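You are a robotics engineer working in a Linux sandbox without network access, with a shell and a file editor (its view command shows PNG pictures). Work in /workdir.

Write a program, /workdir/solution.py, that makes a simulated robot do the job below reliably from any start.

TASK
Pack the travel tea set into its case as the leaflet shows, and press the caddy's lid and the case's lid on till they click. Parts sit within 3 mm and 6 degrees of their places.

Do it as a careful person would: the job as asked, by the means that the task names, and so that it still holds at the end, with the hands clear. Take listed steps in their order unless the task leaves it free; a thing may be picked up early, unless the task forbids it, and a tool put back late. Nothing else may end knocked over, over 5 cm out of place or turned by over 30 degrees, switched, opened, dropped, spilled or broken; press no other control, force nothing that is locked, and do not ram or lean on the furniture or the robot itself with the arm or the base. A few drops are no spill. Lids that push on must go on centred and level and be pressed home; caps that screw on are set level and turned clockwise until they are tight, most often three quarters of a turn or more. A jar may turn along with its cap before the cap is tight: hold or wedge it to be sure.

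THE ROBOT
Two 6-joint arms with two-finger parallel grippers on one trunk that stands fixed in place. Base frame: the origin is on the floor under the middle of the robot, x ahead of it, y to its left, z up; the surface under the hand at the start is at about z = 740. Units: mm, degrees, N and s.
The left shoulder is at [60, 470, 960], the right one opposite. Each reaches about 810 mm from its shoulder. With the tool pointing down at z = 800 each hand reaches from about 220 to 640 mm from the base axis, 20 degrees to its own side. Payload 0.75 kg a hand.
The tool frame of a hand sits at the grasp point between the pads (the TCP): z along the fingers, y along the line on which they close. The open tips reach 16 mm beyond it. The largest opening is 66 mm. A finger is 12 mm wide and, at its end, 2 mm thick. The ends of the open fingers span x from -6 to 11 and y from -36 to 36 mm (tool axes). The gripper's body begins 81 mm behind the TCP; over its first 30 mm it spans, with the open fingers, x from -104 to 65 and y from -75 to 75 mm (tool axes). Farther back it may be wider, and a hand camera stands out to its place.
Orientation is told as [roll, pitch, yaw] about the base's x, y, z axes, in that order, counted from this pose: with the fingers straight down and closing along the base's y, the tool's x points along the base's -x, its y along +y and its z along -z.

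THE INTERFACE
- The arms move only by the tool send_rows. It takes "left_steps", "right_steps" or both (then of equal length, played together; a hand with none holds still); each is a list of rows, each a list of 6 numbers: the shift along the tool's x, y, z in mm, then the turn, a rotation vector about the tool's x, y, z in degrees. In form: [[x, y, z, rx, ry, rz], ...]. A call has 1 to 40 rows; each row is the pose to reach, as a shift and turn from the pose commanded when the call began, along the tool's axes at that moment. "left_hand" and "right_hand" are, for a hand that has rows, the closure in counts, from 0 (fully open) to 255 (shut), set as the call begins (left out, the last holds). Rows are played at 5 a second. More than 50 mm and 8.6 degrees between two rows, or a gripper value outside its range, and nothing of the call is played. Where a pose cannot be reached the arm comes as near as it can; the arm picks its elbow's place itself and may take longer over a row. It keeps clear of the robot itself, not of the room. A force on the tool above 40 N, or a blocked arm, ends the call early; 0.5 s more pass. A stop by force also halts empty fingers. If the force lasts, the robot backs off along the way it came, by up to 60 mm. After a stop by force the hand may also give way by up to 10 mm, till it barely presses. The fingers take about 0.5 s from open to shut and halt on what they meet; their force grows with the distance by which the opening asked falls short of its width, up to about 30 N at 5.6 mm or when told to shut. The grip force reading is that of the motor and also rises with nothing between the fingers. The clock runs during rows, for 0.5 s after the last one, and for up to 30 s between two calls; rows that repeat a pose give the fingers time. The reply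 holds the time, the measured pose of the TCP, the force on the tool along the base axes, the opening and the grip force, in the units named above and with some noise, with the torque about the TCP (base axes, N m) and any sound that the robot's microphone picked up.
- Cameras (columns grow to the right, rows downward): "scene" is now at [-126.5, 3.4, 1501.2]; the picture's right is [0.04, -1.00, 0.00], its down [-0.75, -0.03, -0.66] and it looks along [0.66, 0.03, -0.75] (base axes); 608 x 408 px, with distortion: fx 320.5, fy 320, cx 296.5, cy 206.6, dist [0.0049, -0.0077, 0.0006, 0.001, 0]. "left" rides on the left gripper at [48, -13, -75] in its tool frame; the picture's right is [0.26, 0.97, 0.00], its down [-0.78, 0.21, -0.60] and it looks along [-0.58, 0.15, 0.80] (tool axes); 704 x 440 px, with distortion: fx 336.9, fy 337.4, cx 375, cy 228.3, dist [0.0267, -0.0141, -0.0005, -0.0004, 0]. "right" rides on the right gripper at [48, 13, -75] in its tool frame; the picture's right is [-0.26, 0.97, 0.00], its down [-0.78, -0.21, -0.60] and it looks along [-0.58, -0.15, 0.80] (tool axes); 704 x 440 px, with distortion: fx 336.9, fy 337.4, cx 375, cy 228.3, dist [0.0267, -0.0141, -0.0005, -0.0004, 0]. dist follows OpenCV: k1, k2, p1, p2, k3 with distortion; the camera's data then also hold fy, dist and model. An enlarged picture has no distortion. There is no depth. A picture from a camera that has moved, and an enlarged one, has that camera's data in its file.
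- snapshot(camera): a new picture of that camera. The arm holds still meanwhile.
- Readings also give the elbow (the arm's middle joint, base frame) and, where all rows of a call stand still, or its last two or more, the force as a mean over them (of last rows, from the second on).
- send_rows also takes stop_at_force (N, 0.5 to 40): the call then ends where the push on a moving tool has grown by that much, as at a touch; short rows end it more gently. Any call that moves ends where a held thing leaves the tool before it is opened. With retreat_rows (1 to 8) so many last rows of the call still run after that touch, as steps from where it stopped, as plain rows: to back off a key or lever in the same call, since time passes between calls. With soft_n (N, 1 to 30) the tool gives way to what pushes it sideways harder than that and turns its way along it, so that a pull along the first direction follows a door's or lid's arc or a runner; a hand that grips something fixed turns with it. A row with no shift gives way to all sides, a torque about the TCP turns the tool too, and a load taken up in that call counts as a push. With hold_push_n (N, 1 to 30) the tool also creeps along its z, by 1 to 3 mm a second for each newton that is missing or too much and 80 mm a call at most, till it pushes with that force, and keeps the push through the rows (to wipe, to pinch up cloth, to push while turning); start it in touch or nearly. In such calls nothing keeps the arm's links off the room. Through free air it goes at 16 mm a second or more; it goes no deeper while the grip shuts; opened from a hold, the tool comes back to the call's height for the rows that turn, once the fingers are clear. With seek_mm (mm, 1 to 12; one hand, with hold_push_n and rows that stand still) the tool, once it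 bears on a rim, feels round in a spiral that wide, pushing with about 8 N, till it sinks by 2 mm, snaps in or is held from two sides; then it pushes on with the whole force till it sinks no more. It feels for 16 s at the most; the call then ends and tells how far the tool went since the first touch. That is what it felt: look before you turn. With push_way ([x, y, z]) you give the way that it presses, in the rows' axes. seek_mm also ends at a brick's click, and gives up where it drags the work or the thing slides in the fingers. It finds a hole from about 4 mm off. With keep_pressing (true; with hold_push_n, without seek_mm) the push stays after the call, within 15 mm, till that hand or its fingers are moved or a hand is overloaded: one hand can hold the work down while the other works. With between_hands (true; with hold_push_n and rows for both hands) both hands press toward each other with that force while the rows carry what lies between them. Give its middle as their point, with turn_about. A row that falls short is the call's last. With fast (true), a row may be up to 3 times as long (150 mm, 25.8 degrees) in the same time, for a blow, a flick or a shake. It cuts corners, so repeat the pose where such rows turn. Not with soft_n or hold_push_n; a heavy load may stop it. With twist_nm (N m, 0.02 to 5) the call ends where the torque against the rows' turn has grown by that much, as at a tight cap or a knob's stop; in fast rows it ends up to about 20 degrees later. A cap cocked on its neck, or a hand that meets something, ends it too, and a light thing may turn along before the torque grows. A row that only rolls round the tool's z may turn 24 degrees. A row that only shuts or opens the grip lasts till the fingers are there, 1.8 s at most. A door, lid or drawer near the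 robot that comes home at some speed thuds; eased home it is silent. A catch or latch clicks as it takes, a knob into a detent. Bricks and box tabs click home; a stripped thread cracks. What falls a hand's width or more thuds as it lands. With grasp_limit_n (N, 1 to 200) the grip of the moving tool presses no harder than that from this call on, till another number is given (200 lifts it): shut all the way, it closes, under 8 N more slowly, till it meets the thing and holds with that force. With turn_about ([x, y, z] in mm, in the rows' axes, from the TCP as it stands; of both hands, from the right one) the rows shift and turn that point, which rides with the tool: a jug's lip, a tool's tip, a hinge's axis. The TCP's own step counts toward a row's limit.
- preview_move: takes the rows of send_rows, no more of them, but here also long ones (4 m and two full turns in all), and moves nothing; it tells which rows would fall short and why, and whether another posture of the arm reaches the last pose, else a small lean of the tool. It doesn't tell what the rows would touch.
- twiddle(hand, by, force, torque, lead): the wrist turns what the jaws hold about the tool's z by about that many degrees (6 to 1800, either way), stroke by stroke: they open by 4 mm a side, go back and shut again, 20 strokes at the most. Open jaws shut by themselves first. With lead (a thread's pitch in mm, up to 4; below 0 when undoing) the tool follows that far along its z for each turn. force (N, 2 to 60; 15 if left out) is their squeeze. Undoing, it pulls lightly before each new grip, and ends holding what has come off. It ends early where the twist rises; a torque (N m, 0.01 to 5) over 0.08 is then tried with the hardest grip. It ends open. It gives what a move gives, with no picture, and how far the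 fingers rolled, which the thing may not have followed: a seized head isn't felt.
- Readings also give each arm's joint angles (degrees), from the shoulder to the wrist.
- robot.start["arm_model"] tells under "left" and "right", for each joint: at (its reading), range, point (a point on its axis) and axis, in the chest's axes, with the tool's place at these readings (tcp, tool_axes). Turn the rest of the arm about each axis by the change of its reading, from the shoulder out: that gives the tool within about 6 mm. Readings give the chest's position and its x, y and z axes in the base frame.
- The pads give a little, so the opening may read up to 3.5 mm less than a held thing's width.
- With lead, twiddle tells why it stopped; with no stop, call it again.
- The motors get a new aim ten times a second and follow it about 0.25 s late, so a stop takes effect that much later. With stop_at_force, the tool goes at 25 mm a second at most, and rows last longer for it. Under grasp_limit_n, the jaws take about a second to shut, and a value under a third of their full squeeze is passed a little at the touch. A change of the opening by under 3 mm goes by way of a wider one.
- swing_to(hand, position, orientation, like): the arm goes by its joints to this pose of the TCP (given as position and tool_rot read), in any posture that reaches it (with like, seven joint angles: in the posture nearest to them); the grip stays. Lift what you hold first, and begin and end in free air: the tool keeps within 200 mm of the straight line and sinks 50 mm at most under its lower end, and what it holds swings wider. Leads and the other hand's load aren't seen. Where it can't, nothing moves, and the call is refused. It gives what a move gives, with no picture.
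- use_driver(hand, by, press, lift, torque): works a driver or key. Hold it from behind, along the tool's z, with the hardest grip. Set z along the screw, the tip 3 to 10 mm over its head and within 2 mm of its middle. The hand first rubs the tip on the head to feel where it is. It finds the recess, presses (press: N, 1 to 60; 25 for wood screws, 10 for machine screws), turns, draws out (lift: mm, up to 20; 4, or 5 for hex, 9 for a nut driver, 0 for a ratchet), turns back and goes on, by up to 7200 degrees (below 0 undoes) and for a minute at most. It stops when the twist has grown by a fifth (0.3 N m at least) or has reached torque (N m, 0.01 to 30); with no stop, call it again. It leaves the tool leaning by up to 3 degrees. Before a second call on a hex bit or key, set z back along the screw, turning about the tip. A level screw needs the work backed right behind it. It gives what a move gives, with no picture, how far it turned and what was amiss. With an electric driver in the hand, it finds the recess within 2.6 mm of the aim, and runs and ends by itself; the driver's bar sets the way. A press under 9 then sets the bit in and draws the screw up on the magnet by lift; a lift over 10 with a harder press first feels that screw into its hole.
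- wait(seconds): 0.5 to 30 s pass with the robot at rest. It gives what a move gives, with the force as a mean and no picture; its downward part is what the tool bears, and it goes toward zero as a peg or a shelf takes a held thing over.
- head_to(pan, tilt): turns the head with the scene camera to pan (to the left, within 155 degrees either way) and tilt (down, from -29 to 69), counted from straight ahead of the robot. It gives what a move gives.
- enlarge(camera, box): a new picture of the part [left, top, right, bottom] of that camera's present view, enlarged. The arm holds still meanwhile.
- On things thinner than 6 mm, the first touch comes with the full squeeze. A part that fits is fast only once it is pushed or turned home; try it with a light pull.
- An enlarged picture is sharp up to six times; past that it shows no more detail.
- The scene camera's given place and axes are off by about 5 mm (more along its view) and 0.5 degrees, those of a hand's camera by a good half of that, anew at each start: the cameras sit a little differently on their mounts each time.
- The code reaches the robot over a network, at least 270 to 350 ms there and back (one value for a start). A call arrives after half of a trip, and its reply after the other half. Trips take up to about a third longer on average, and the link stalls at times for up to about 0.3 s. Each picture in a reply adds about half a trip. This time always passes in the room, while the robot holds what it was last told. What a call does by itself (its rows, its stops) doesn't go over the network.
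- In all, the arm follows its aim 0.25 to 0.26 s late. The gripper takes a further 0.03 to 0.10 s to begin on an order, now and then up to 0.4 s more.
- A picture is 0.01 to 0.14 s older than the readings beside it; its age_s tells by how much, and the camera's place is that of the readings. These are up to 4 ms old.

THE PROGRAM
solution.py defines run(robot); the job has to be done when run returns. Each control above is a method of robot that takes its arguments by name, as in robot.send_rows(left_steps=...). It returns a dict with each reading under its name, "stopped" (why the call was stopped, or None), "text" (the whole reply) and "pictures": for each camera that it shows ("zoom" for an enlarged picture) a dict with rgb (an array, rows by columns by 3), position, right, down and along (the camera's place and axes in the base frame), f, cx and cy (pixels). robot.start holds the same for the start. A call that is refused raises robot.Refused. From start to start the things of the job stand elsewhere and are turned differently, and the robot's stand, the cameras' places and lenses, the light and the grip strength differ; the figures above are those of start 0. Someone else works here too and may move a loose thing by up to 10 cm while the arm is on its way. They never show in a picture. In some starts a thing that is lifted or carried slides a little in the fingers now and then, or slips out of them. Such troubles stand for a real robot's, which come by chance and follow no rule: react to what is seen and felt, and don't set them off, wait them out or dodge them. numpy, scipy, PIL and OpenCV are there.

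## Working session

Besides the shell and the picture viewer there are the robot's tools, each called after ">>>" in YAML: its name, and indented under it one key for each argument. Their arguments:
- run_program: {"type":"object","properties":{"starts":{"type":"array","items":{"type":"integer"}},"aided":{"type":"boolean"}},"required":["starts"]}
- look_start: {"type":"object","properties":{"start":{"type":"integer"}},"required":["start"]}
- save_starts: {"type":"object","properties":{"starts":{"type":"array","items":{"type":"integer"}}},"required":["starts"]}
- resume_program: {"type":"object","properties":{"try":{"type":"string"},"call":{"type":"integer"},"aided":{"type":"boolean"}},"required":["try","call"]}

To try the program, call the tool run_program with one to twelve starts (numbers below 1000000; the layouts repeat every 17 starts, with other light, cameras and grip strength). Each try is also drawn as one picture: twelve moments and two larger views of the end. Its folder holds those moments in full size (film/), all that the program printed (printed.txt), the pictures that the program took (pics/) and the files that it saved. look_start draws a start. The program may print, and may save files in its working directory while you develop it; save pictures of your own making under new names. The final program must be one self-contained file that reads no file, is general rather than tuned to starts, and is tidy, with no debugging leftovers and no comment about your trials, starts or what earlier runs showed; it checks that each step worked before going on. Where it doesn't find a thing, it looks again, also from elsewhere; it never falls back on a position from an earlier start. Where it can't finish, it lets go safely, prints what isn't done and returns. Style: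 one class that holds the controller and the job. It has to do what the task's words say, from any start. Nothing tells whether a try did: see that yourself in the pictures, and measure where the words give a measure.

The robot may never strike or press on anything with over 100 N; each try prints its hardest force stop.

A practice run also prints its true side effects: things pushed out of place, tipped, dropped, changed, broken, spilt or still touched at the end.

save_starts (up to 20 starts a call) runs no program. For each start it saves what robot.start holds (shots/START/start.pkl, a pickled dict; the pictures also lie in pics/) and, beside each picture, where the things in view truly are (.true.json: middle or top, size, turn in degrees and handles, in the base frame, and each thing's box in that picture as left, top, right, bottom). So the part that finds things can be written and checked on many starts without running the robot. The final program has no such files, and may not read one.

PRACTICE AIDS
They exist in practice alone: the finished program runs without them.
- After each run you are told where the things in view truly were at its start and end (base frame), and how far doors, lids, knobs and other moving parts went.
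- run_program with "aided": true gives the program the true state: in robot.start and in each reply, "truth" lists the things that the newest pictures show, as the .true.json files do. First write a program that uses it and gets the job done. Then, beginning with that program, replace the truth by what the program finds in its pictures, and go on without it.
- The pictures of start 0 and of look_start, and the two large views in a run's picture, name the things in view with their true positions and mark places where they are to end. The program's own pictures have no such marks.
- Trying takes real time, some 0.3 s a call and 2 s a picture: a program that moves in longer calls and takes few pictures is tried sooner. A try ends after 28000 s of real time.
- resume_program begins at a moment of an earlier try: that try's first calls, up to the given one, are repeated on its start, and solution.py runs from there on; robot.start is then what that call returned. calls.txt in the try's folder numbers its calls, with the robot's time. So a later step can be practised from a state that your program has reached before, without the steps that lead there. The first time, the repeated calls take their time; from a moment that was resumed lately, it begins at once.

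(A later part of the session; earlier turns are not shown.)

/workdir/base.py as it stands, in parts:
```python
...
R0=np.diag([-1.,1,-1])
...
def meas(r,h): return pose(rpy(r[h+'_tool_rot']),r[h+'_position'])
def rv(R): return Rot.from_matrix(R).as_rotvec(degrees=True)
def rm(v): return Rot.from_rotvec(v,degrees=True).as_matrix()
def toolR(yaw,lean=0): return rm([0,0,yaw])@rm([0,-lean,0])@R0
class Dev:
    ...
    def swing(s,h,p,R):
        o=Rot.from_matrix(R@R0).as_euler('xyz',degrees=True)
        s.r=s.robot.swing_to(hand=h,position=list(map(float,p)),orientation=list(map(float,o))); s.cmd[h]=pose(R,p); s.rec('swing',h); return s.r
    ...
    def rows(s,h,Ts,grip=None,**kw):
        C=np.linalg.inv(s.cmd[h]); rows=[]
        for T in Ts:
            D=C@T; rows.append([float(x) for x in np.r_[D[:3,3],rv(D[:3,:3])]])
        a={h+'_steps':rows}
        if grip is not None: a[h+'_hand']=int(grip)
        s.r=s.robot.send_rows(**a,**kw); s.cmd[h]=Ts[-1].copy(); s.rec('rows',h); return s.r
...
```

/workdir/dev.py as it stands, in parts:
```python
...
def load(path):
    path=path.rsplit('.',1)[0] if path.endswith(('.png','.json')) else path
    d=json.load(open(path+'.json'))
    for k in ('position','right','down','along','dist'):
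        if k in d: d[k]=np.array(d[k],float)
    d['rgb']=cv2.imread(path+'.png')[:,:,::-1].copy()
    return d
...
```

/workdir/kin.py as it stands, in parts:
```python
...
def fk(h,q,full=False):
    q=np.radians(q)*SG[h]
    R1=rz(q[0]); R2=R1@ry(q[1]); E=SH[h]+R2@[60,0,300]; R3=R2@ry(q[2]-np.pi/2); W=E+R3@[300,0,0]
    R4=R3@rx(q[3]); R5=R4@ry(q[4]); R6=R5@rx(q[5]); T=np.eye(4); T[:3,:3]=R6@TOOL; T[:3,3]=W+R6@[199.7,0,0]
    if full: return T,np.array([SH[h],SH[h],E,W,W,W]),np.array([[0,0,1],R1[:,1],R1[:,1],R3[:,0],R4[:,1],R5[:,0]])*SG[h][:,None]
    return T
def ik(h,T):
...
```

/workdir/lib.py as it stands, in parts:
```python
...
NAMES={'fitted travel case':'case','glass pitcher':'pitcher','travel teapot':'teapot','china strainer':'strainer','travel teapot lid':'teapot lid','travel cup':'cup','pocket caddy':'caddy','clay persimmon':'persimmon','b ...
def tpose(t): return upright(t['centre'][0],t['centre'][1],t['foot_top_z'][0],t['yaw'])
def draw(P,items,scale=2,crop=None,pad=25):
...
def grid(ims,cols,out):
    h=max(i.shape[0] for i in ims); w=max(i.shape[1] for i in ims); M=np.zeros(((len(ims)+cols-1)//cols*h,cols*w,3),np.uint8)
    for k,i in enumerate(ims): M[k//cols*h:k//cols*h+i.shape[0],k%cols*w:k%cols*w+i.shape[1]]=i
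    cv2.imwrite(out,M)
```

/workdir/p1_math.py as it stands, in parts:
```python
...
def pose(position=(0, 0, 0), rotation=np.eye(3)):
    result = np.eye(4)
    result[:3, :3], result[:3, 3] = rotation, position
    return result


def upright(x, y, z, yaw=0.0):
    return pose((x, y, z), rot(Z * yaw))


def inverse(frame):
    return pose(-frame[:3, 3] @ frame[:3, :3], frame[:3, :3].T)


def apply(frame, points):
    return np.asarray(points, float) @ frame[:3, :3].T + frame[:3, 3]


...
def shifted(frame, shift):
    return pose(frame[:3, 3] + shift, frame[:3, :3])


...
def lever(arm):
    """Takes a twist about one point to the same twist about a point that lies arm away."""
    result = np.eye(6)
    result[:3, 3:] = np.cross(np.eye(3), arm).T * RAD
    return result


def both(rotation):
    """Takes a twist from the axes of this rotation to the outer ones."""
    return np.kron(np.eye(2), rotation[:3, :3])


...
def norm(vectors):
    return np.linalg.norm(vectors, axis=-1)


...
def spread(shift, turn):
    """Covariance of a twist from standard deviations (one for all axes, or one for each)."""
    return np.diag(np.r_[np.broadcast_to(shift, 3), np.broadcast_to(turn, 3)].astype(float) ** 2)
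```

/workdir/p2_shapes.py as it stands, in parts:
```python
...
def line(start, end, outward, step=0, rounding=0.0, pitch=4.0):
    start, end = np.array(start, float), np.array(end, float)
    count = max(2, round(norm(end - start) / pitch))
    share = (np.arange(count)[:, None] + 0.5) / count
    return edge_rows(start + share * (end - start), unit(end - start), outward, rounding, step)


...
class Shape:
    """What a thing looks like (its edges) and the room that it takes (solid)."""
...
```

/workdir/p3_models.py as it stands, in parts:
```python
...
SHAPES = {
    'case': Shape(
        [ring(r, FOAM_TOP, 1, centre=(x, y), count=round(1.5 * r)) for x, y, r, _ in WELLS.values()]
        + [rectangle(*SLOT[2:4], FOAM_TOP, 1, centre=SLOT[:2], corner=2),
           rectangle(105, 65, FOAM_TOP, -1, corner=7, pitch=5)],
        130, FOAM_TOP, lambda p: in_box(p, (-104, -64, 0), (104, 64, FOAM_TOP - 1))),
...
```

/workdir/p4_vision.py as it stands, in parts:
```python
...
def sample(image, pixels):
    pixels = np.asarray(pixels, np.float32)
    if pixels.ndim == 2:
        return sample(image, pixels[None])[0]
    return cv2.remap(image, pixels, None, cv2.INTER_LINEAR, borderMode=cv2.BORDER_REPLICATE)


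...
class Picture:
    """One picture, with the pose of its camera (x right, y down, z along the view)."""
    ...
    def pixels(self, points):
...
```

```bash
cd /workdir; cat >> p3_models.py <<'E'

def fingers(opening):
    """The two fingers in the tool's frame; their inner faces draw apart toward the hand."""
    def solid(points):
        back, x, y = 16 - points[..., 2], points[..., 0], np.abs(points[..., 1]) - opening / 2
        bulge = np.clip(back - 42, 0, 12) * 0.85
        return ((back > -1) & (back < 85) & (y > 0.1 * back - 1) & (y < np.minimum(2.5 + 0.46 * back, 28))
                & (x > -2.2 - 0.37 * back) & (x < np.minimum(10 + 0.19 * back + bulge, 31)))

    def spot(x, y, back):
        return [x, side * (y + opening / 2), 16 - back]
    edges = []
    for side in (-1, 1):
        edges += [line(spot(9.2, 1.75, 1), spot(15.5, 16.9, 34), X + side * Y, 1, pitch=1.5),
                  line(spot(-1.5, 0.1, 1), spot(-13.7, 3.5, 34), -X - side * Y, 1, pitch=1.5),
                  line(spot(-0.5, 0, 0), spot(8.4, 0, 0), Z - side * Y, 1, pitch=0.5)]
    return Shape(edges, 64, -64, solid)

E
cat > t4.py <<'E'
from lib import *
import kin
def tool(r,h): return pose(r[h+'_position'],Rotation.from_euler('xyz',r[h+'_tool_rot'],degrees=True).as_matrix()@np.diag([-1,1,-1]))
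moved={0:('case',upright(555,-76,740,-92)),5:('case',upright(494,-100,740,-77))}
out=[];ims=[]
for s in (0,5,8):
    d=pickle.load(open(f'shots/{s}/start.pkl','rb')); told={};mount={}
    for h in('left','right'):
        P=Picture(d['pictures'][h]); told[h]=inverse(tool(d,h))@P.camera
        S=fingers(66); S.solid=lambda p:np.zeros(p.shape[:-1],bool)
        mount[h]=inverse(P.fit(S,inverse(told[h]),spread(3,.3)).frame)
    L=pickle.load(open(f'runs/004_start{s}/log.pkl','rb')); truth=[e for e in L if 'truth' in e][0]['truth']
    for e in L:
        if 'name' not in e: continue
        n=NAMES[e['name']]; h=e['h']
        if n not in SHAPES: continue
        P=Picture(e['pic']); P.screens=[(fingers(66),inverse(mount[h]))]
        Tr=P.camera@inverse(told[h]); C=Tr@mount[h]
        cands=[tpose(t) for t in truth if t['name']==e['name']]
        W=min(cands,key=lambda W:norm(np.cross(W[:3,3]-Tr[:3,3],Tr[:3,2])))
        opts=[W]+([moved[s][1]] if n=='case' and s in moved else [])
        best=None
        for W in opts:
          F=inverse(C)@W; A=lever(F[:3,3]-inverse(C@inverse(mount[h]))[:3,3]*0-inverse(mount[h])[:3,3]); D=A@spread(12,3)@A.T
          for dx in(-12,0,12):
            for dy in(-12,0,12):
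                f=P.fit(SHAPES[n],F,D,start=(shifted(F,[dx,dy,0]),A@spread(5,2)@A.T))
                if f and f.seen>40 and(best is None or f.score>best[0].score): best=(f,W)
        f,W=best
        Tt=W@inverse(f.frame)@inverse(mount[h])
        out.append(dict(s=s,h=h,n=n,Tr=Tr,mount=mount[h],F=f.frame,info=f.information,W=W,score=f.score,pic=e['pic'],cmd=e['cmd']))
        print(s,h,n,round(f.score,2),f.seen,kin.ik(h,Tr).round(0),gap(Tr,Tt) if n=='case' else '')
        if s==5: ims.append(draw(P,[(SHAPES[n],f.frame,(0,0,255))],3,370,12))
pickle.dump(out,open('fits004.pkl','wb')); grid(ims,5,'v/a.png')
E
export OMP_NUM_THREADS=1 OPENBLAS_NUM_THREADS=1; time python3 t4.py > o.txt; grep case o.txt; grep -v case o.txt | awk '{printf "%s:%s ", $3,$4}'
```

```text
0 right case 0.82 245 [46. 53. 44. -0. 81. 19.] [ 0.07 -0.51 -0.04  1.47  1.08 -1.08]
0 right case 0.81 319 [ 42.  60.  34.  -0.  88. -28.] [-7.19 13.36 -0.23  1.61  1.   -0.62]
0 right case 0.8 258 [48. 48. 56. -0. 70. 40.] [ 1.07 -0.06 -0.53  1.44  0.9  -1.65]
0 right case 0.81 320 [ 43.  51.  49.   0.  78. -14.] [ 0.09  0.18  0.1   1.55  0.99 -1.59]
0 left case 0.82 339 [45. 55. 43.  0. 77. -7.] [-0.63 -5.42  1.61 -0.14 -1.87 -3.21]
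0 left case 0.82 311 [48. 55. 38. -0. 82. 11.] [-0.84 -5.15  1.27 -0.22 -1.95 -3.09]
0 left case 0.83 341 [ 45.  56.  40.   0.  76. -20.] [-0.85 -5.69  1.66 -0.05 -1.94 -3.16]
0 left case 0.8 236 [50. 53. 47. -1. 70. 42.] [-1.52 -4.89  1.68 -0.15 -2.11 -3.22]
0 left case 0.83 343 [ 45.  55.  42.   0.  76. -18.] [-0.83 -5.59  1.42 -0.05 -1.94 -3.19]
5 right case 0.82 293 [50. 54. 40.  0. 85. 72.] [ 0.38  1.85  0.19  0.88 -0.64  1.1 ]
5 right case 0.8 266 [46. 51. 48. -0. 79. 38.] [ -2.82 -25.79   0.48   0.81  -0.66   1.01]
5 right case 0.8 260 [44. 50. 50.  0. 78.  7.] [ 0.66  2.15  0.57  0.94 -0.61  0.97]
5 right case 0.8 261 [45. 52. 43. -0. 82. 32.] [ 0.04  2.13  0.36  0.94 -0.76  1.1 ]
5 right case 0.82 277 [ 42.  38.  70.   0.  66. -20.] [ 0.36  2.34  0.77  0.87 -0.64  0.93]
5 left case 0.81 246 [54. 58. 38. -1. 76. 44.] [-3.11 -7.48  1.05 -0.82 -2.56  0.11]
5 left case 0.8 214 [54. 58. 40. -1. 75. 45.] [-3.09 -7.16  0.67 -0.79 -2.62 -0.01]
5 left case 0.8 232 [52. 55. 44. -0. 72. 29.] [-2.89 -7.29  1.16 -0.85 -2.42 -0.02]
5 left case 0.82 288 [50. 56. 38.  0. 81. -2.] [-1.28 -7.19  0.3  -0.74 -2.4   0.09]
8 right case 0.78 305 [ 52.  55.  45.   0.  71. -22.] [ 1.52  3.34 -0.74 -1.65 -1.86 -0.37]
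8 right case 0.77 285 [54. 50. 50.  0. 71.  2.] [ 2.11  2.91 -1.12 -1.52 -2.03 -0.34]
8 right case 0.76 301 [ 53.  57.  38.   0.  80. -11.] [ 1.3   2.82 -0.86 -1.8  -2.22 -0.85]
8 right case 0.75 246 [55. 60. 36. -0. 75. 15.] [ 1.42  2.53 -0.81 -1.5  -2.03 -0.63]
8 right case 0.77 308 [ 52.  61.  35.   0.  78. -22.] [ 1.43  3.29 -0.87 -1.74 -1.99 -0.64]
8 left case 0.8 276 [44. 34. 82. -0. 59. -5.] [ 1.88  2.99 -1.    1.73 -0.18  1.81]
8 left case 0.79 245 [49. 37. 76. -1. 59. 75.] [ 3.11  2.31 -1.21  1.81 -0.54  1.89]
8 left case 0.8 299 [ 43.  33.  77.   0.  70. -15.] [ 2.02  3.59 -0.74  1.99 -0.36  1.97]
8 left case 0.78 346 [ 38.  37.  72.   0.  69. -64.] [ 1.94  3.99 -0.54  2.07  0.05  2.  ]
8 left case 0.79 242 [45. 40. 70. -0. 67. 34.] [ 2.5   2.84 -0.96  1.82 -0.52  1.87]
pitcher:0.64 teapot:0.65 strainer:0.76 teapot:lid cup:0.83 cup:0.84 cup:0.84 cup:0.83 cup:0.83 caddy:0.59 persimmon:0.59 caddy:lid pitcher:0.66 teapot:0.66 strainer:0.78 teapot:lid cup:0.79 caddy:0.6 cup:0.83 cup:0.82 cup:0.82 cup:0.79 cup:0.81 cup:0.83 caddy:0.65 persimmon:0.61 caddy:lid pitcher:0.62 teapot:0.66 strainer:0.74 cup:0.11 teapot:lid cup:0.83 cup:0.82 cup:0.84 cup:0.09 cup:0.82 cup:0.83 caddy:0.6 persimmon:0.64 caddy:lid 
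real	1m21.376s
user	1m19.263s
sys	0m0.358s
```

View /workdir/v/a.png

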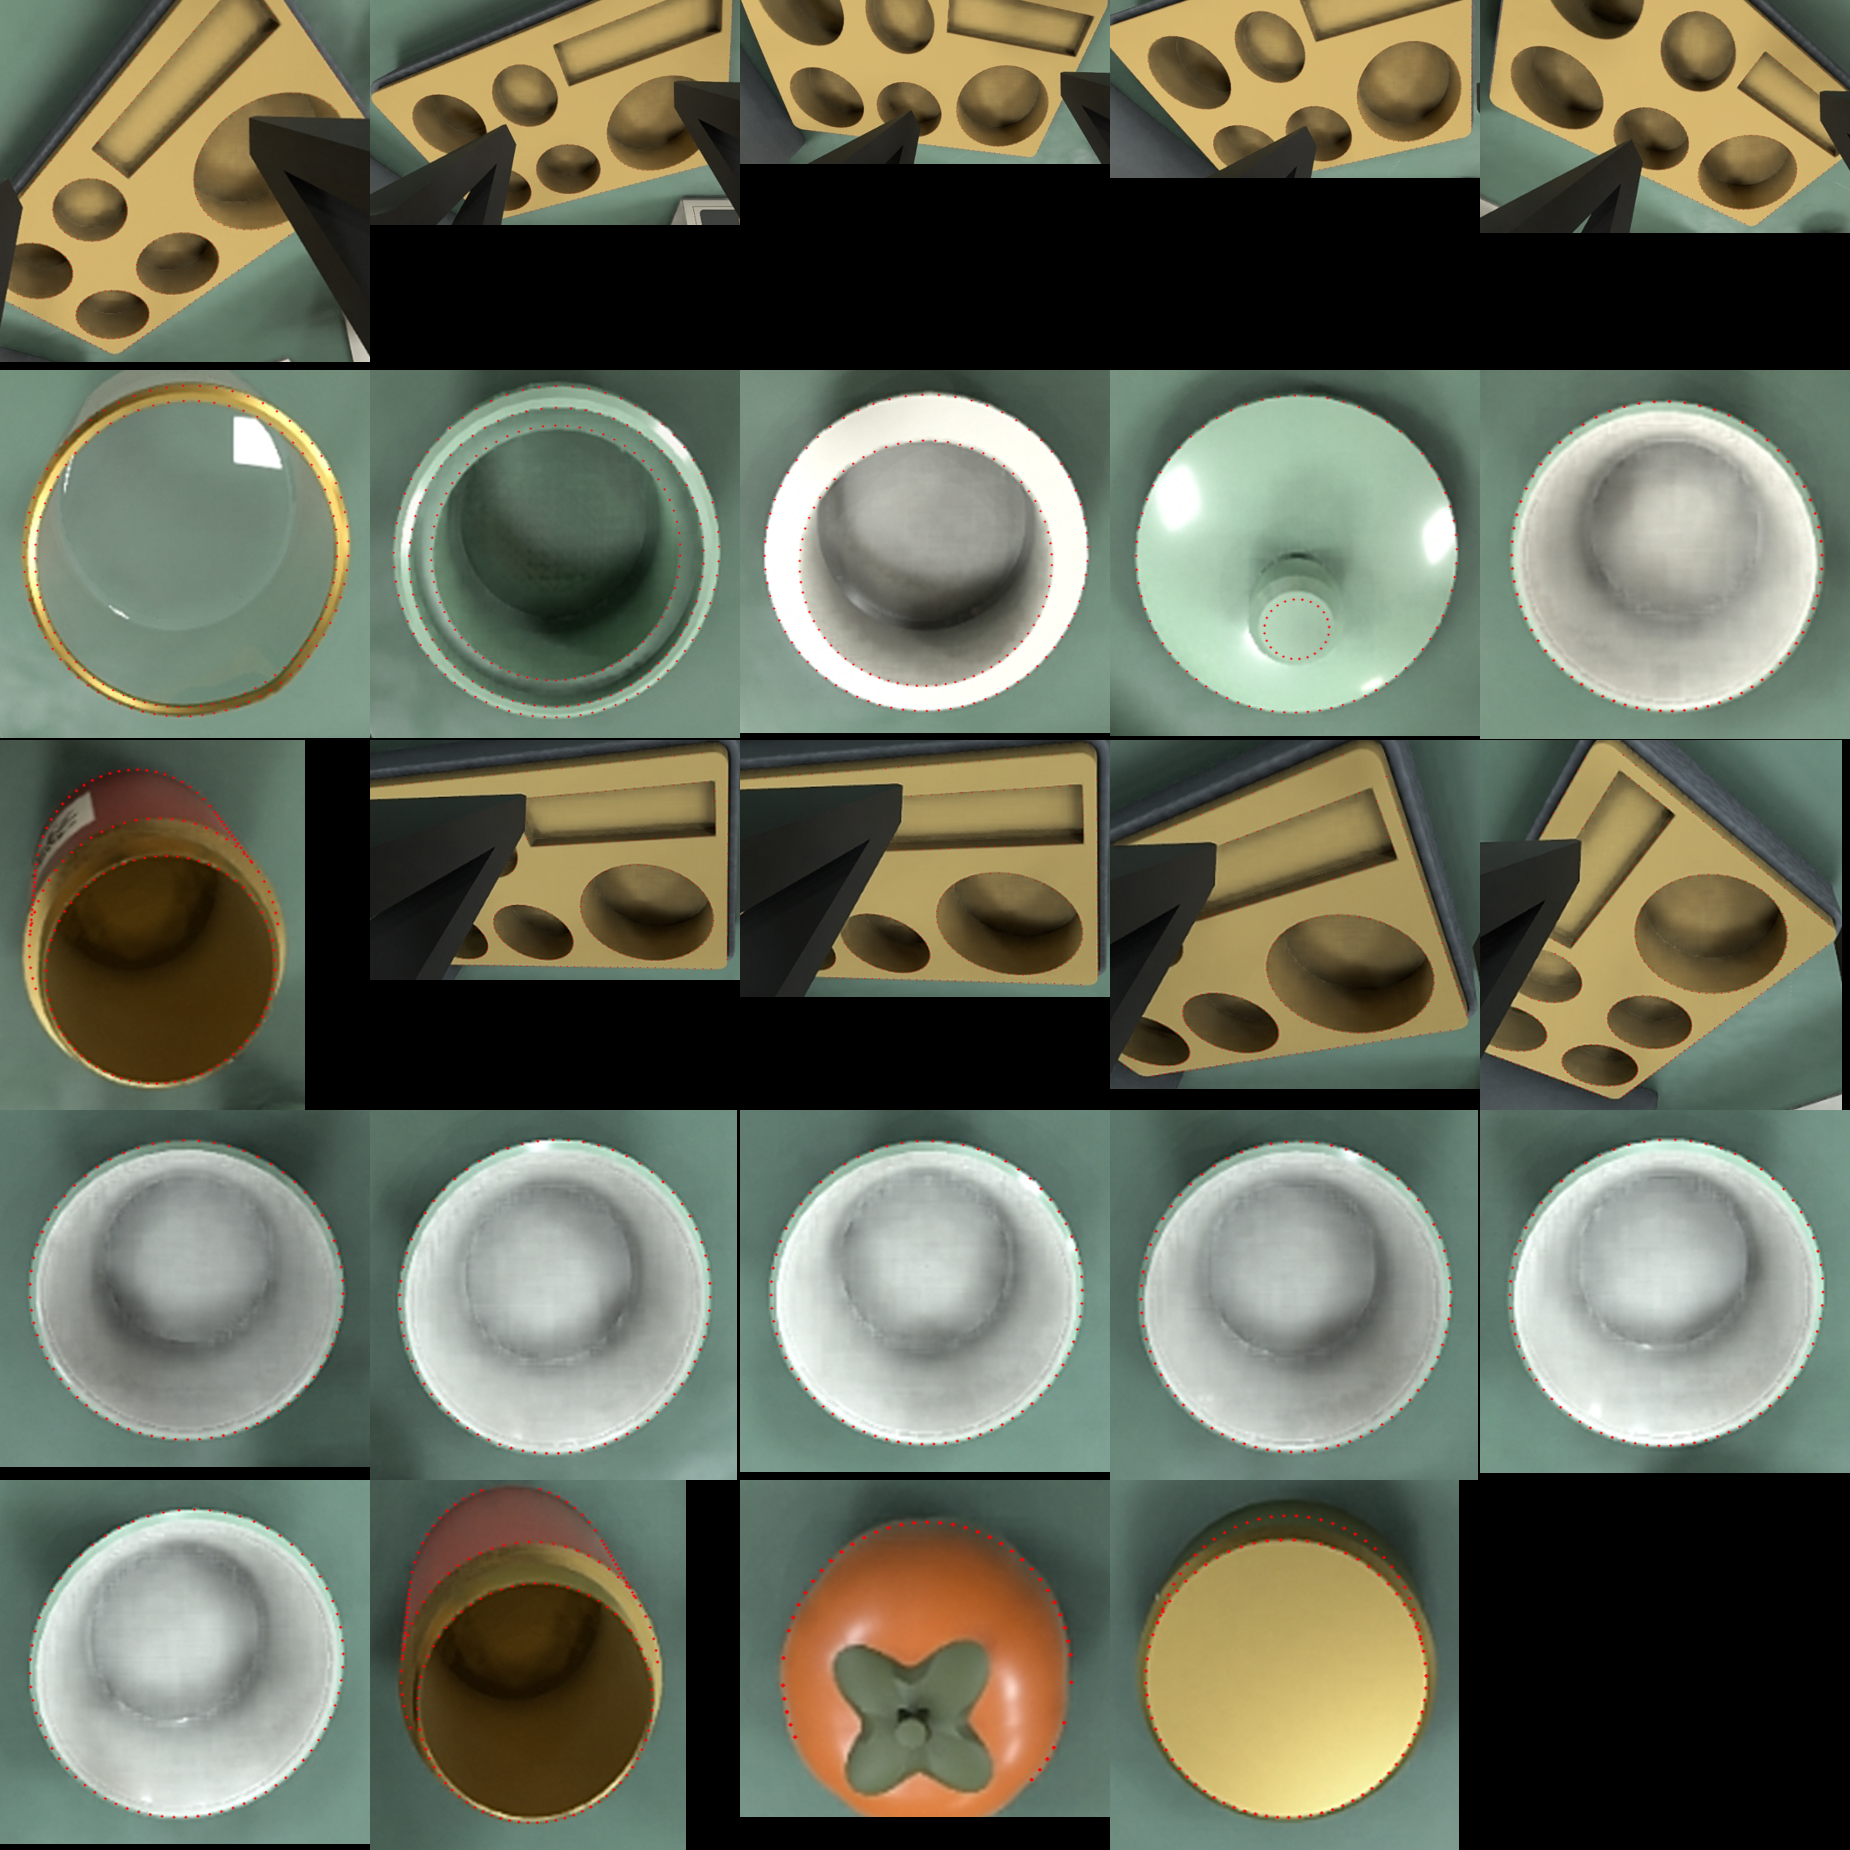

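```bash
cd /workdir; cat > t5.py <<'E'
from lib import *
import kin
out=pickle.load(open('fits004.pkl','rb'))
def feats(h,Tr):
    q=kin.ik(h,Tr); T,Pj,A=kin.fk(h,q,True)
    J=np.r_[np.cross(A,T[:3,3]-Pj).T*RAD,A.T]
    grav=J[2]/RAD/500
    B=[J,J[:,[1,2,4]]*grav[[1,2,4]],both(Tr)[:,:3],both(Tr)[:,3:5],np.eye(6)[:,:3]]
    return np.hstack(B)
for name,sig in (('joints+sag',[2]*6+[1]*3+[.01]*3+[.01]*2+[.01]*3),('+tool',[2]*6+[1]*3+[3]*3+[2]*2+[.01]*3),('joints+tool',[2]*6+[.001]*3+[3]*3+[2]*2+[.01]*3),('all',[2]*6+[1]*3+[3]*3+[2]*2+[3]*3)):
  print(name)
  for s in(0,5,8):
    for h in('left','right'):
        O=[o for o in out if o['s']==s and o['h']==h and o['score']>.7 and o['n'] in('case','cup','strainer')]
        H=np.diag(1/np.array(sig,float)**2); g=np.zeros(len(sig)); rows=[]
        for o in O:
            C=o['Tr']@o['mount']; Wm=C@o['F']; W=o['W']
            if o['n']!='case':
                k=np.cross(W[:3,2],Wm[:3,2])/RAD; c=Z*30; r=-np.r_[apply(Wm,c)-apply(W,c),k]
            else: c=Z*0; r=gap(Wm,W)
            if norm(r[:3])>25 or (o['n']=='case' and norm(gap(o['Tr'],W@inverse(o['F'])@inverse(o['mount']))[:3])>12): continue
            A=lever(apply(Wm,c)-o['Tr'][:3,3])@feats(h,o['Tr'])
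            w=1/np.array([.5,.5,.4,.15,.15,.4] if o['n']=='case' else [.5,.5,1,1,1,1e4])**2
            H+=A.T@(A*w[:,None]); g+=A.T@(w*r); rows.append((A,r,w,o['n']))
        th=np.linalg.solve(H,g); chi=np.mean([np.mean(w*(r-A@th)**2) for A,r,w,n in rows])
        print(' ',s,h,len(rows),round(chi,2),th.round(1).tolist() if name!='all' else '')
        if name=='+tool' and s==5 and h=='left':
            for A,r,w,n in rows: print('      ',n,r,r-A@th)
E
python3 t5.py
```

```text
joints+sag
  0 left 10 2.2 [0.8, -1.2, 1.0, -1.1, -1.8, -2.1, -0.5, -0.0, 0.5, -0.0, 0.0, -0.0, -0.0, -0.0, -0.0, -0.0, 0.0]
  0 right 4 0.43 [-0.6, -0.1, -0.3, 1.8, -0.3, 0.5, -0.0, -0.8, 0.6, 0.0, 0.0, 0.0, -0.0, -0.0, -0.0, -0.0, -0.0]
  5 left 10 2.39 [1.1, -1.3, 1.0, -1.6, -2.7, 1.3, -0.4, -0.9, 0.7, 0.0, 0.0, 0.0, 0.0, -0.0, -0.0, 0.0, -0.0]
  5 right 6 0.52 [0.1, -0.5, 0.7, 0.2, -1.4, -0.8, -0.0, -0.1, 0.3, -0.0, -0.0, 0.0, -0.0, -0.0, -0.0, -0.0, -0.0]
  8 left 10 2.96 [0.4, 0.3, -0.4, -1.9, 1.6, 3.1, -0.3, 1.3, 0.5, -0.0, -0.0, -0.0, 0.0, -0.0, 0.0, -0.0, 0.0]
  8 right 6 0.74 [1.0, 1.6, -0.1, -2.9, 0.6, 2.1, 0.5, 2.5, -0.3, -0.0, -0.0, -0.0, 0.0, 0.0, 0.0, 0.0, 0.0]
+tool
  0 left 10 1.31 [0.9, -0.7, 0.8, -1.3, -1.4, -2.0, -0.2, 0.1, 0.2, -1.1, 0.8, -1.3, 0.2, -0.3, -0.0, -0.0, -0.0]
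  0 right 4 0.2 [-0.6, -0.4, -0.3, 1.7, 0.2, 0.5, -0.2, -0.2, 0.3, 0.2, -0.0, 2.1, -0.1, -0.3, -0.0, -0.0, -0.0]
  5 left 10 2.02 [1.1, -0.7, 0.9, -1.6, -2.0, 1.3, -0.4, 0.4, 0.5, 0.7, 0.1, -1.5, 0.2, -0.6, -0.0, -0.0, 0.0]
       case [ 1.79 -8.87  5.25 -0.82 -2.56  0.11] [-0.14 -0.22  0.23 -0.02  0.01  0.02]
       case [ 1.26 -8.49  5.   -0.79 -2.62 -0.01] [-0.15 -0.05 -0.05 -0.03 -0.04 -0.04]
       case [ 1.22 -8.76  5.   -0.85 -2.42 -0.02] [-0.15 -0.22  0.16  0.01  0.06  0.03]
       case [ 4.1  -8.72  3.55 -0.74 -2.4   0.09] [ 0.64 -0.18 -0.36  0.1  -0.09 -0.02]
       cup [ 0.69 -5.72  0.08  0.24 -2.81 -0.  ] [-1.56  1.09 -0.39 -0.24 -0.05  0.1 ]
       cup [ 3.26 -6.26  0.86 -0.81 -1.92  0.  ] [ 0.41 -0.51 -0.07 -0.66  0.01  0.37]
       cup [ 2.95 -2.68  1.45  0.19 -2.43 -0.  ] [-1.14  2.01  0.02 -0.22 -0.08  0.56]
       cup [ 2.26 -7.44  1.69 -1.02 -1.42  0.  ] [ 0.14 -1.89  0.39 -0.37  0.84  0.59]
       cup [-0.49 -9.36  1.56 -1.47 -1.51  0.  ] [-0.17 -2.89  0.32 -0.26  0.54  0.46]
       cup [ 2.92 -1.95  1.87  0.23 -1.76 -0.  ] [-1.51  2.22  0.16 -0.26 -0.14  0.63]
  5 right 6 0.3 [0.1, -0.5, 0.8, 0.2, -1.2, -0.9, -0.1, 0.1, -0.0, -0.1, -0.7, 0.3, -0.1, -0.2, -0.0, -0.0, -0.0]
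  8 left 10 2.5 [0.4, 1.0, -0.5, -2.0, 1.4, 3.3, 0.0, 1.2, -0.0, -0.1, -0.9, -2.3, 0.1, -0.1, 0.0, -0.0, 0.0]
  8 right 6 0.4 [0.8, 0.6, 0.2, -2.6, -0.3, 1.8, 0.2, 0.8, 0.0, -1.6, 0.7, -0.4, 0.2, 0.4, -0.0, 0.0, 0.0]
joints+tool
  0 left 10 1.32 [0.9, -0.3, 0.7, -1.3, -1.5, -2.0, -0.0, -0.0, 0.0, -1.1, 0.8, -2.3, 0.2, -0.3, -0.0, -0.0, 0.0]
  0 right 4 0.23 [-0.6, 0.1, -0.4, 1.7, 0.3, 0.5, -0.0, -0.0, 0.0, 0.4, -0.0, 1.4, -0.2, -0.3, -0.0, -0.0, -0.0]
  5 left 10 2.07 [1.1, -0.1, 0.6, -1.6, -2.1, 1.3, -0.0, 0.0, 0.0, 0.6, 0.1, -2.5, 0.2, -0.6, -0.0, -0.0, 0.0]
  5 right 6 0.3 [0.1, -0.4, 0.8, 0.2, -1.3, -0.9, -0.0, 0.0, -0.0, -0.2, -0.7, 0.1, -0.1, -0.2, -0.0, -0.0, -0.0]
  8 left 10 2.68 [0.4, 0.7, -0.8, -2.0, 1.1, 3.3, 0.0, 0.0, 0.0, -0.2, -0.9, -1.9, 0.1, -0.0, 0.0, -0.0, 0.0]
  8 right 6 0.46 [0.8, -0.1, 0.2, -2.6, -0.6, 1.8, 0.0, 0.0, 0.0, -1.9, 0.7, 0.7, 0.1, 0.5, -0.0, 0.0, 0.0]
all
  0 left 10 0.16 
  0 right 4 0.17 
  5 left 10 0.16 
  5 right 6 0.12 
  8 left 10 0.23 
  8 right 6 0.1 
```

```bash
cd /workdir
cat > t6.py <<'E'
from lib import *
out=pickle.load(open('fits004.pkl','rb'))
views={}
for o in out:
    if o['score']>.5: views.setdefault(o['n'],[]).append((Picture(o['pic']),o['F']))
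L=pickle.load(open('runs/006_start0/log.pkl','rb'))
off={'pitcher':[17.3,-8.6,-8.3],'teapot':[20.2,-13.8,5.8],'strainer':[16,-12.75,-.5],'teapot lid':[21.6,-11.2,7.9],'cup':[22,9,11.5],'caddy lid':[11.8,17.5,8.2]}
ims=[]
for n in ('pitcher','teapot','strainer','teapot lid','caddy','caddy lid'):
    row=[]
    for P,F in views[n][:3]:
        z={'pitcher':54,'teapot':46,'strainer':30,'teapot lid':8,'caddy':58,'caddy lid':16}[n]
        a,r=np.meshgrid(np.linspace(0,2*np.pi,600),np.arange(40,14,-.125))
        im=sample(P.rgb,P.pixels(apply(F,np.stack([r*np.cos(a),r*np.sin(a),0*r+z],-1))))[:,:,::-1].copy()
        for k in range(15,41): im[min((40-k)*8,207),::(3 if k%5==0 else 12)]=(0,0,255)
        ims.append(im)
grid(ims,3,'v/a.png')
E
python3 t6.py
```

```text
(no output)
```

View /workdir/v/a.png

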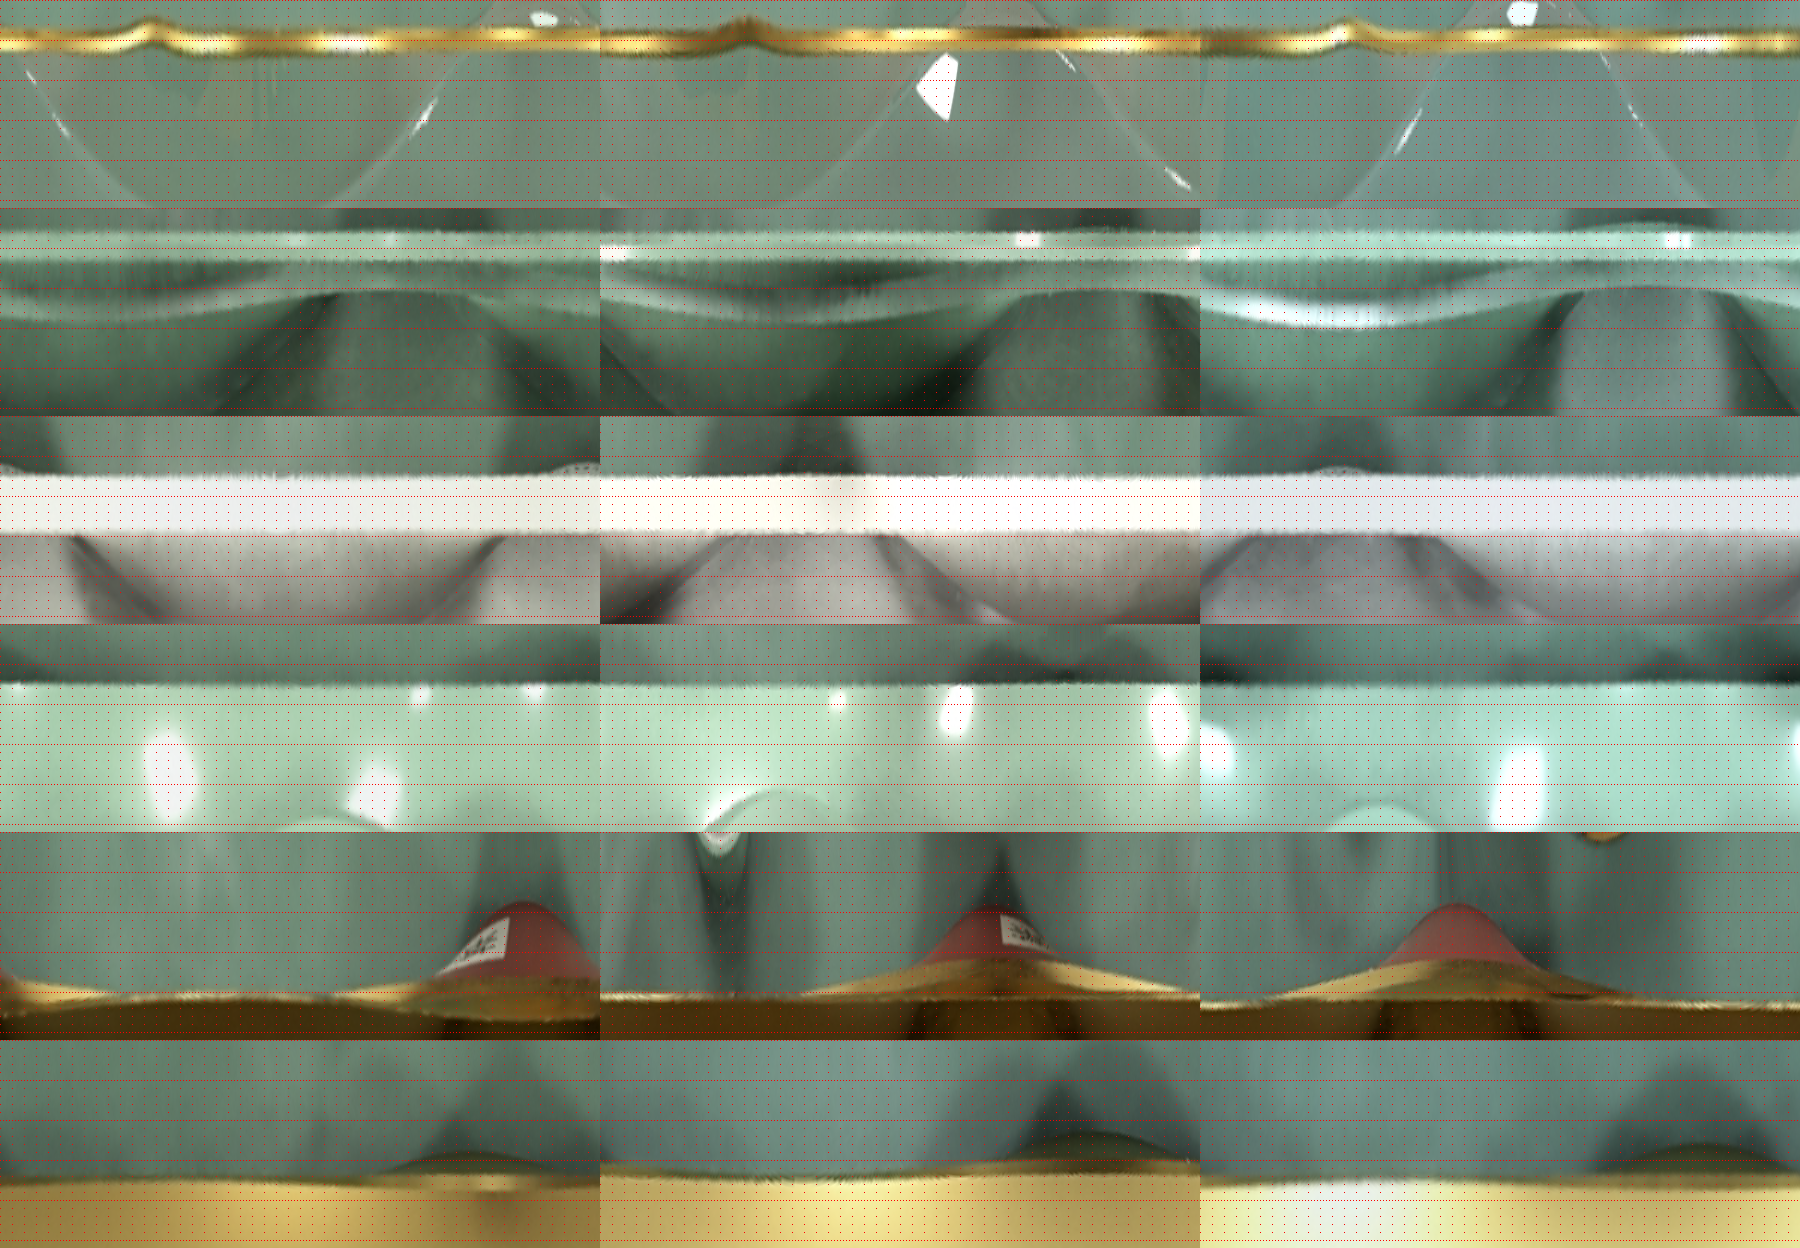

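```bash
cd /workdir; cat > exp.py <<'E'
def run(robot):
    d=Dev(robot); rng=np.random.default_rng(int(robot.start['left_position'][0]*10)); log=[]
    H=('left','right'); q={}
    def play(Q):
        a={}
        for h in H:
            C=np.linalg.inv(d.cmd[h]); Ts=[fk(h,x) for x in Q[h]]; a[h+'_steps']=[[float(x) for x in np.r_[(C@T)[:3,3],rv((C@T)[:3,:3])]] for T in Ts]; d.cmd[h]=Ts[-1]
        return robot.send_rows(**a)
    for h,s in zip(H,(1,-1)):
        d.swing(h,[400,300*s,950],toolR(0)); q[h]=ik(h,d.cmd[h])
    for k in range(22):
        new={}
        for h,s in zip(H,(1,-1)):
            while True:
                p=[rng.uniform(300,620),s*rng.uniform(130,540),rng.uniform(865 if s>0 else 900,950)]
                az=np.degrees(np.arctan2(p[1]-470*s,p[0]-60)); x=ik(h,pose(rm([0,0,az])@rm([0,-rng.uniform(0,20),0])@rm([0,0,rng.uniform(-60,60)])@R0,p))
                if x is not None and x[2]>33: break
            new[h]=x
        sg={h:rng.choice([-1,1],6)*np.array([1.5,2,1.8,1.5,1.5,1.5]) for h in H}
        n=int(max(np.abs(new[h]+sg[h]-q[h]).max() for h in H)/3.2)+3
        n=min(n,39)
        play({h:[q[h]+(new[h]+sg[h]-q[h])*(i+1)/n for i in range(n)]+[new[h]+sg[h]] for h in H})
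        for f0,f1 in((1,-1),(-1,1)):
            r=play({h:[new[h]+sg[h]*(f0+(f1-f0)*min(1,(i+1)/3)) for i in range(4)] for h in H})
            r2=robot.wait(seconds=.5) if k%4==0 else None
            for h in H: log.append(dict(h=h,qc=new[h]+sg[h]*f1,s=np.sign(sg[h]*f1),q=ik(h,meas(r,h)),q2=r2 and ik(h,meas(r2,h)),stop=r['stopped'],j=r[h+'_joint angles']))
        q={h:new[h]+sg[h] for h in H}
    pickle.dump(log,open('log.pkl','wb'))
E
cat kin.py base.py exp.py > solution.py
```

```text
(no output)
```

>>> run_program:
  starts: [0,5,8]
  aided: true

```text
start 0: the program ran to its end; ended at 205 s after 80 calls; force stops 0; side effects: none; picture: runs/007_start0/film.png
truly, at the start (base frame, mm): fitted travel case middle [525.0, -20.0, 759.0], turned -90.0 degrees; glass pitcher middle [369.0, -205.0, 767.0], turned -94.0 degrees; travel teapot middle [378.0, -345.0, 763.0], turned -100.0 degrees; china strainer middle [418.0, -506.0, 755.0], turned -179.0 degrees; travel teapot lid middle [352.0, -73.0, 754.0], turned -162.0 degrees; travel cup middle [652.0, 153.0, 755.0], turned 75.0 degrees; travel cup middle [426.0, 393.0, 755.0], turned -159.0 degrees; travel cup middle [525.0, 281.0, 755.0], turned -41.0 degrees; travel cup middle [372.0, 109.0, 755.0], turned -96.0 degrees; travel cup middle [316.0, 384.0, 755.0], turned -176.0 degrees; travel cup middle [522.0, 387.0, 755.0], turned 65.0 degrees; pocket caddy middle [323.0, 227.0, 769.0], turned -166.0 degrees; clay persimmon middle [375.0, 42.0, 755.0], turned 166.0 degrees; bamboo leaf scoop middle [296.0, -252.0, 748.0], turned -100.0 degrees; pocket caddy lid middle [441.0, 250.0, 748.0], turned -180.0 degrees; travel case lid middle [582.0, -300.0, 786.0], turned 158.0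 degrees
truly, at the end (base frame, mm): fitted travel case middle [525.0, -20.0, 759.0], turned -90.0 degrees; glass pitcher middle [369.0, -205.0, 767.0], turned -94.0 degrees; travel teapot middle [378.0, -345.0, 763.0], turned -100.0 degrees; china strainer middle [418.0, -506.0, 755.0], turned -179.0 degrees; travel teapot lid middle [352.0, -73.0, 754.0], turned -162.0 degrees; travel cup middle [652.0, 153.0, 755.0], turned 75.0 degrees; travel cup middle [426.0, 393.0, 755.0], turned -159.0 degrees; travel cup middle [525.0, 281.0, 755.0], turned -41.0 degrees; travel cup middle [372.0, 109.0, 755.0], turned -96.0 degrees; travel cup middle [316.0, 384.0, 755.0], turned -176.0 degrees; travel cup middle [522.0, 387.0, 755.0], turned 65.0 degrees; pocket caddy middle [323.0, 227.0, 769.0], turned -166.0 degrees; clay persimmon middle [375.0, 42.0, 755.0], turned 166.0 degrees; bamboo leaf scoop middle [296.0, -252.0, 748.0], turned -100.0 degrees; pocket caddy lid middle [441.0, 250.0, 748.0], turned -180.0 degrees; travel case lid middle [565.0, -376.0, 786.0], turned 161.0 degrees

start 5: the program ran to its end; ended at 214 s after 80 calls; force stops 0; side effects: none; picture: runs/007_start5/film.png
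truly, at the start (base frame, mm): fitted travel case middle [500.0, -47.0, 759.0], turned -77.0 degrees; glass pitcher middle [319.0, -221.0, 767.0], turned -51.0 degrees; travel teapot middle [318.0, -390.0, 763.0], turned -109.0 degrees; china strainer middle [401.0, -506.0, 755.0], turned 66.0 degrees; travel teapot lid middle [340.0, -89.0, 754.0], turned -47.0 degrees; travel cup middle [516.0, 128.0, 755.0], turned -105.0 degrees; travel cup middle [530.0, 209.0, 755.0], turned -3.0 degrees; travel cup middle [541.0, 344.0, 755.0], turned -10.0 degrees; travel cup middle [421.0, 168.0, 755.0], turned -55.0 degrees; travel cup middle [354.0, 30.0, 755.0], turned 72.0 degrees; travel cup middle [568.0, 439.0, 755.0], turned -9.0 degrees; pocket caddy middle [275.0, 15.0, 769.0], turned -60.0 degrees; clay persimmon middle [337.0, 401.0, 755.0], turned -152.0 degrees; bamboo leaf scoop middle [301.0, 153.0, 748.0], turned 37.0 degrees; pocket caddy lid middle [360.0, 272.0, 748.0], turned -91.0 degrees; travel case lid middle [569.0, -310.0, 786.0], turned -155.0 degrees
truly, at the end (base frame, mm): fitted travel case middle [500.0, -47.0, 759.0], turned -77.0 degrees; glass pitcher middle [319.0, -221.0, 767.0], turned -51.0 degrees; travel teapot middle [318.0, -390.0, 763.0], turned -109.0 degrees; china strainer middle [401.0, -506.0, 755.0], turned 66.0 degrees; travel teapot lid middle [340.0, -89.0, 754.0], turned -47.0 degrees; travel cup middle [516.0, 128.0, 755.0], turned -105.0 degrees; travel cup middle [530.0, 209.0, 755.0], turned -3.0 degrees; travel cup middle [541.0, 344.0, 755.0], turned -10.0 degrees; travel cup middle [421.0, 168.0, 755.0], turned -55.0 degrees; travel cup middle [354.0, 30.0, 755.0], turned 72.0 degrees; travel cup middle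 [568.0, 439.0, 755.0], turned -9.0 degrees; pocket caddy middle [275.0, 15.0, 769.0], turned -60.0 degrees; clay persimmon middle [337.0, 401.0, 755.0], turned -152.0 degrees; bamboo leaf scoop middle [301.0, 153.0, 748.0], turned 37.0 degrees; pocket caddy lid middle [360.0, 272.0, 748.0], turned -91.0 degrees; travel case lid middle [569.0, -310.0, 786.0], turned -155.0 degrees

start 8: the program ran to its end; ended at 228 s after 80 calls; force stops 0; side effects: none; picture: runs/007_start8/film.png
truly, at the start (base frame, mm): fitted travel case middle [459.0, 83.0, 759.0], turned 87.0 degrees; glass pitcher middle [372.0, -157.0, 767.0], turned 40.0 degrees; travel teapot middle [430.0, -357.0, 763.0], turned -104.0 degrees; china strainer middle [303.0, -277.0, 755.0], turned 105.0 degrees; travel teapot lid middle [275.0, 62.0, 754.0], turned 168.0 degrees; travel cup middle [591.0, 487.0, 755.0], turned -14.0 degrees; travel cup middle [375.0, 560.0, 755.0], turned 22.0 degrees; travel cup middle [508.0, 248.0, 755.0], turned 9.0 degrees; travel cup middle [281.0, -30.0, 755.0], turned 85.0 degrees; travel cup middle [472.0, 338.0, 755.0], turned 26.0 degrees; travel cup middle [300.0, 365.0, 755.0], turned 97.0 degrees; pocket caddy middle [378.0, 409.0, 769.0], turned 94.0 degrees; clay persimmon middle [385.0, 303.0, 755.0], turned -46.0 degrees; bamboo leaf scoop middle [353.0, 237.0, 748.0], turned 168.0 degrees; pocket caddy lid middle [551.0, 574.0, 748.0], turned -68.0 degrees; travel case lid middle [585.0, -195.0, 786.0], turned -12.0 degrees
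truly, at the end (base frame, mm): fitted travel case middle [459.0, 83.0, 759.0], turned 87.0 degrees; glass pitcher middle [372.0, -157.0, 767.0], turned 40.0 degrees; travel teapot middle [430.0, -357.0, 763.0], turned -104.0 degrees; china strainer middle [303.0, -277.0, 755.0], turned 105.0 degrees; travel teapot lid middle [275.0, 62.0, 754.0], turned 168.0 degrees; travel cup middle [591.0, 487.0, 755.0], turned -14.0 degrees; travel cup middle [375.0, 560.0, 755.0], turned 22.0 degrees; travel cup middle [508.0, 248.0, 755.0], turned 9.0 degrees; travel cup middle [281.0, -30.0, 755.0], turned 85.0 degrees; travel cup middle [472.0, 338.0, 755.0], turned 26.0 degrees; travel cup middle [300.0, 365.0, 755.0], turned 97.0 degrees; pocket caddy middle [378.0, 409.0, 769.0], turned 94.0 degrees; clay persimmon middle [385.0, 303.0, 755.0], turned -46.0 degrees; bamboo leaf scoop middle [353.0, 237.0, 748.0], turned 168.0 degrees; pocket caddy lid middle [551.0, 574.0, 748.0], turned -68.0 degrees; travel case lid middle [585.0, -195.0, 786.0], turned -12.0 degrees
```

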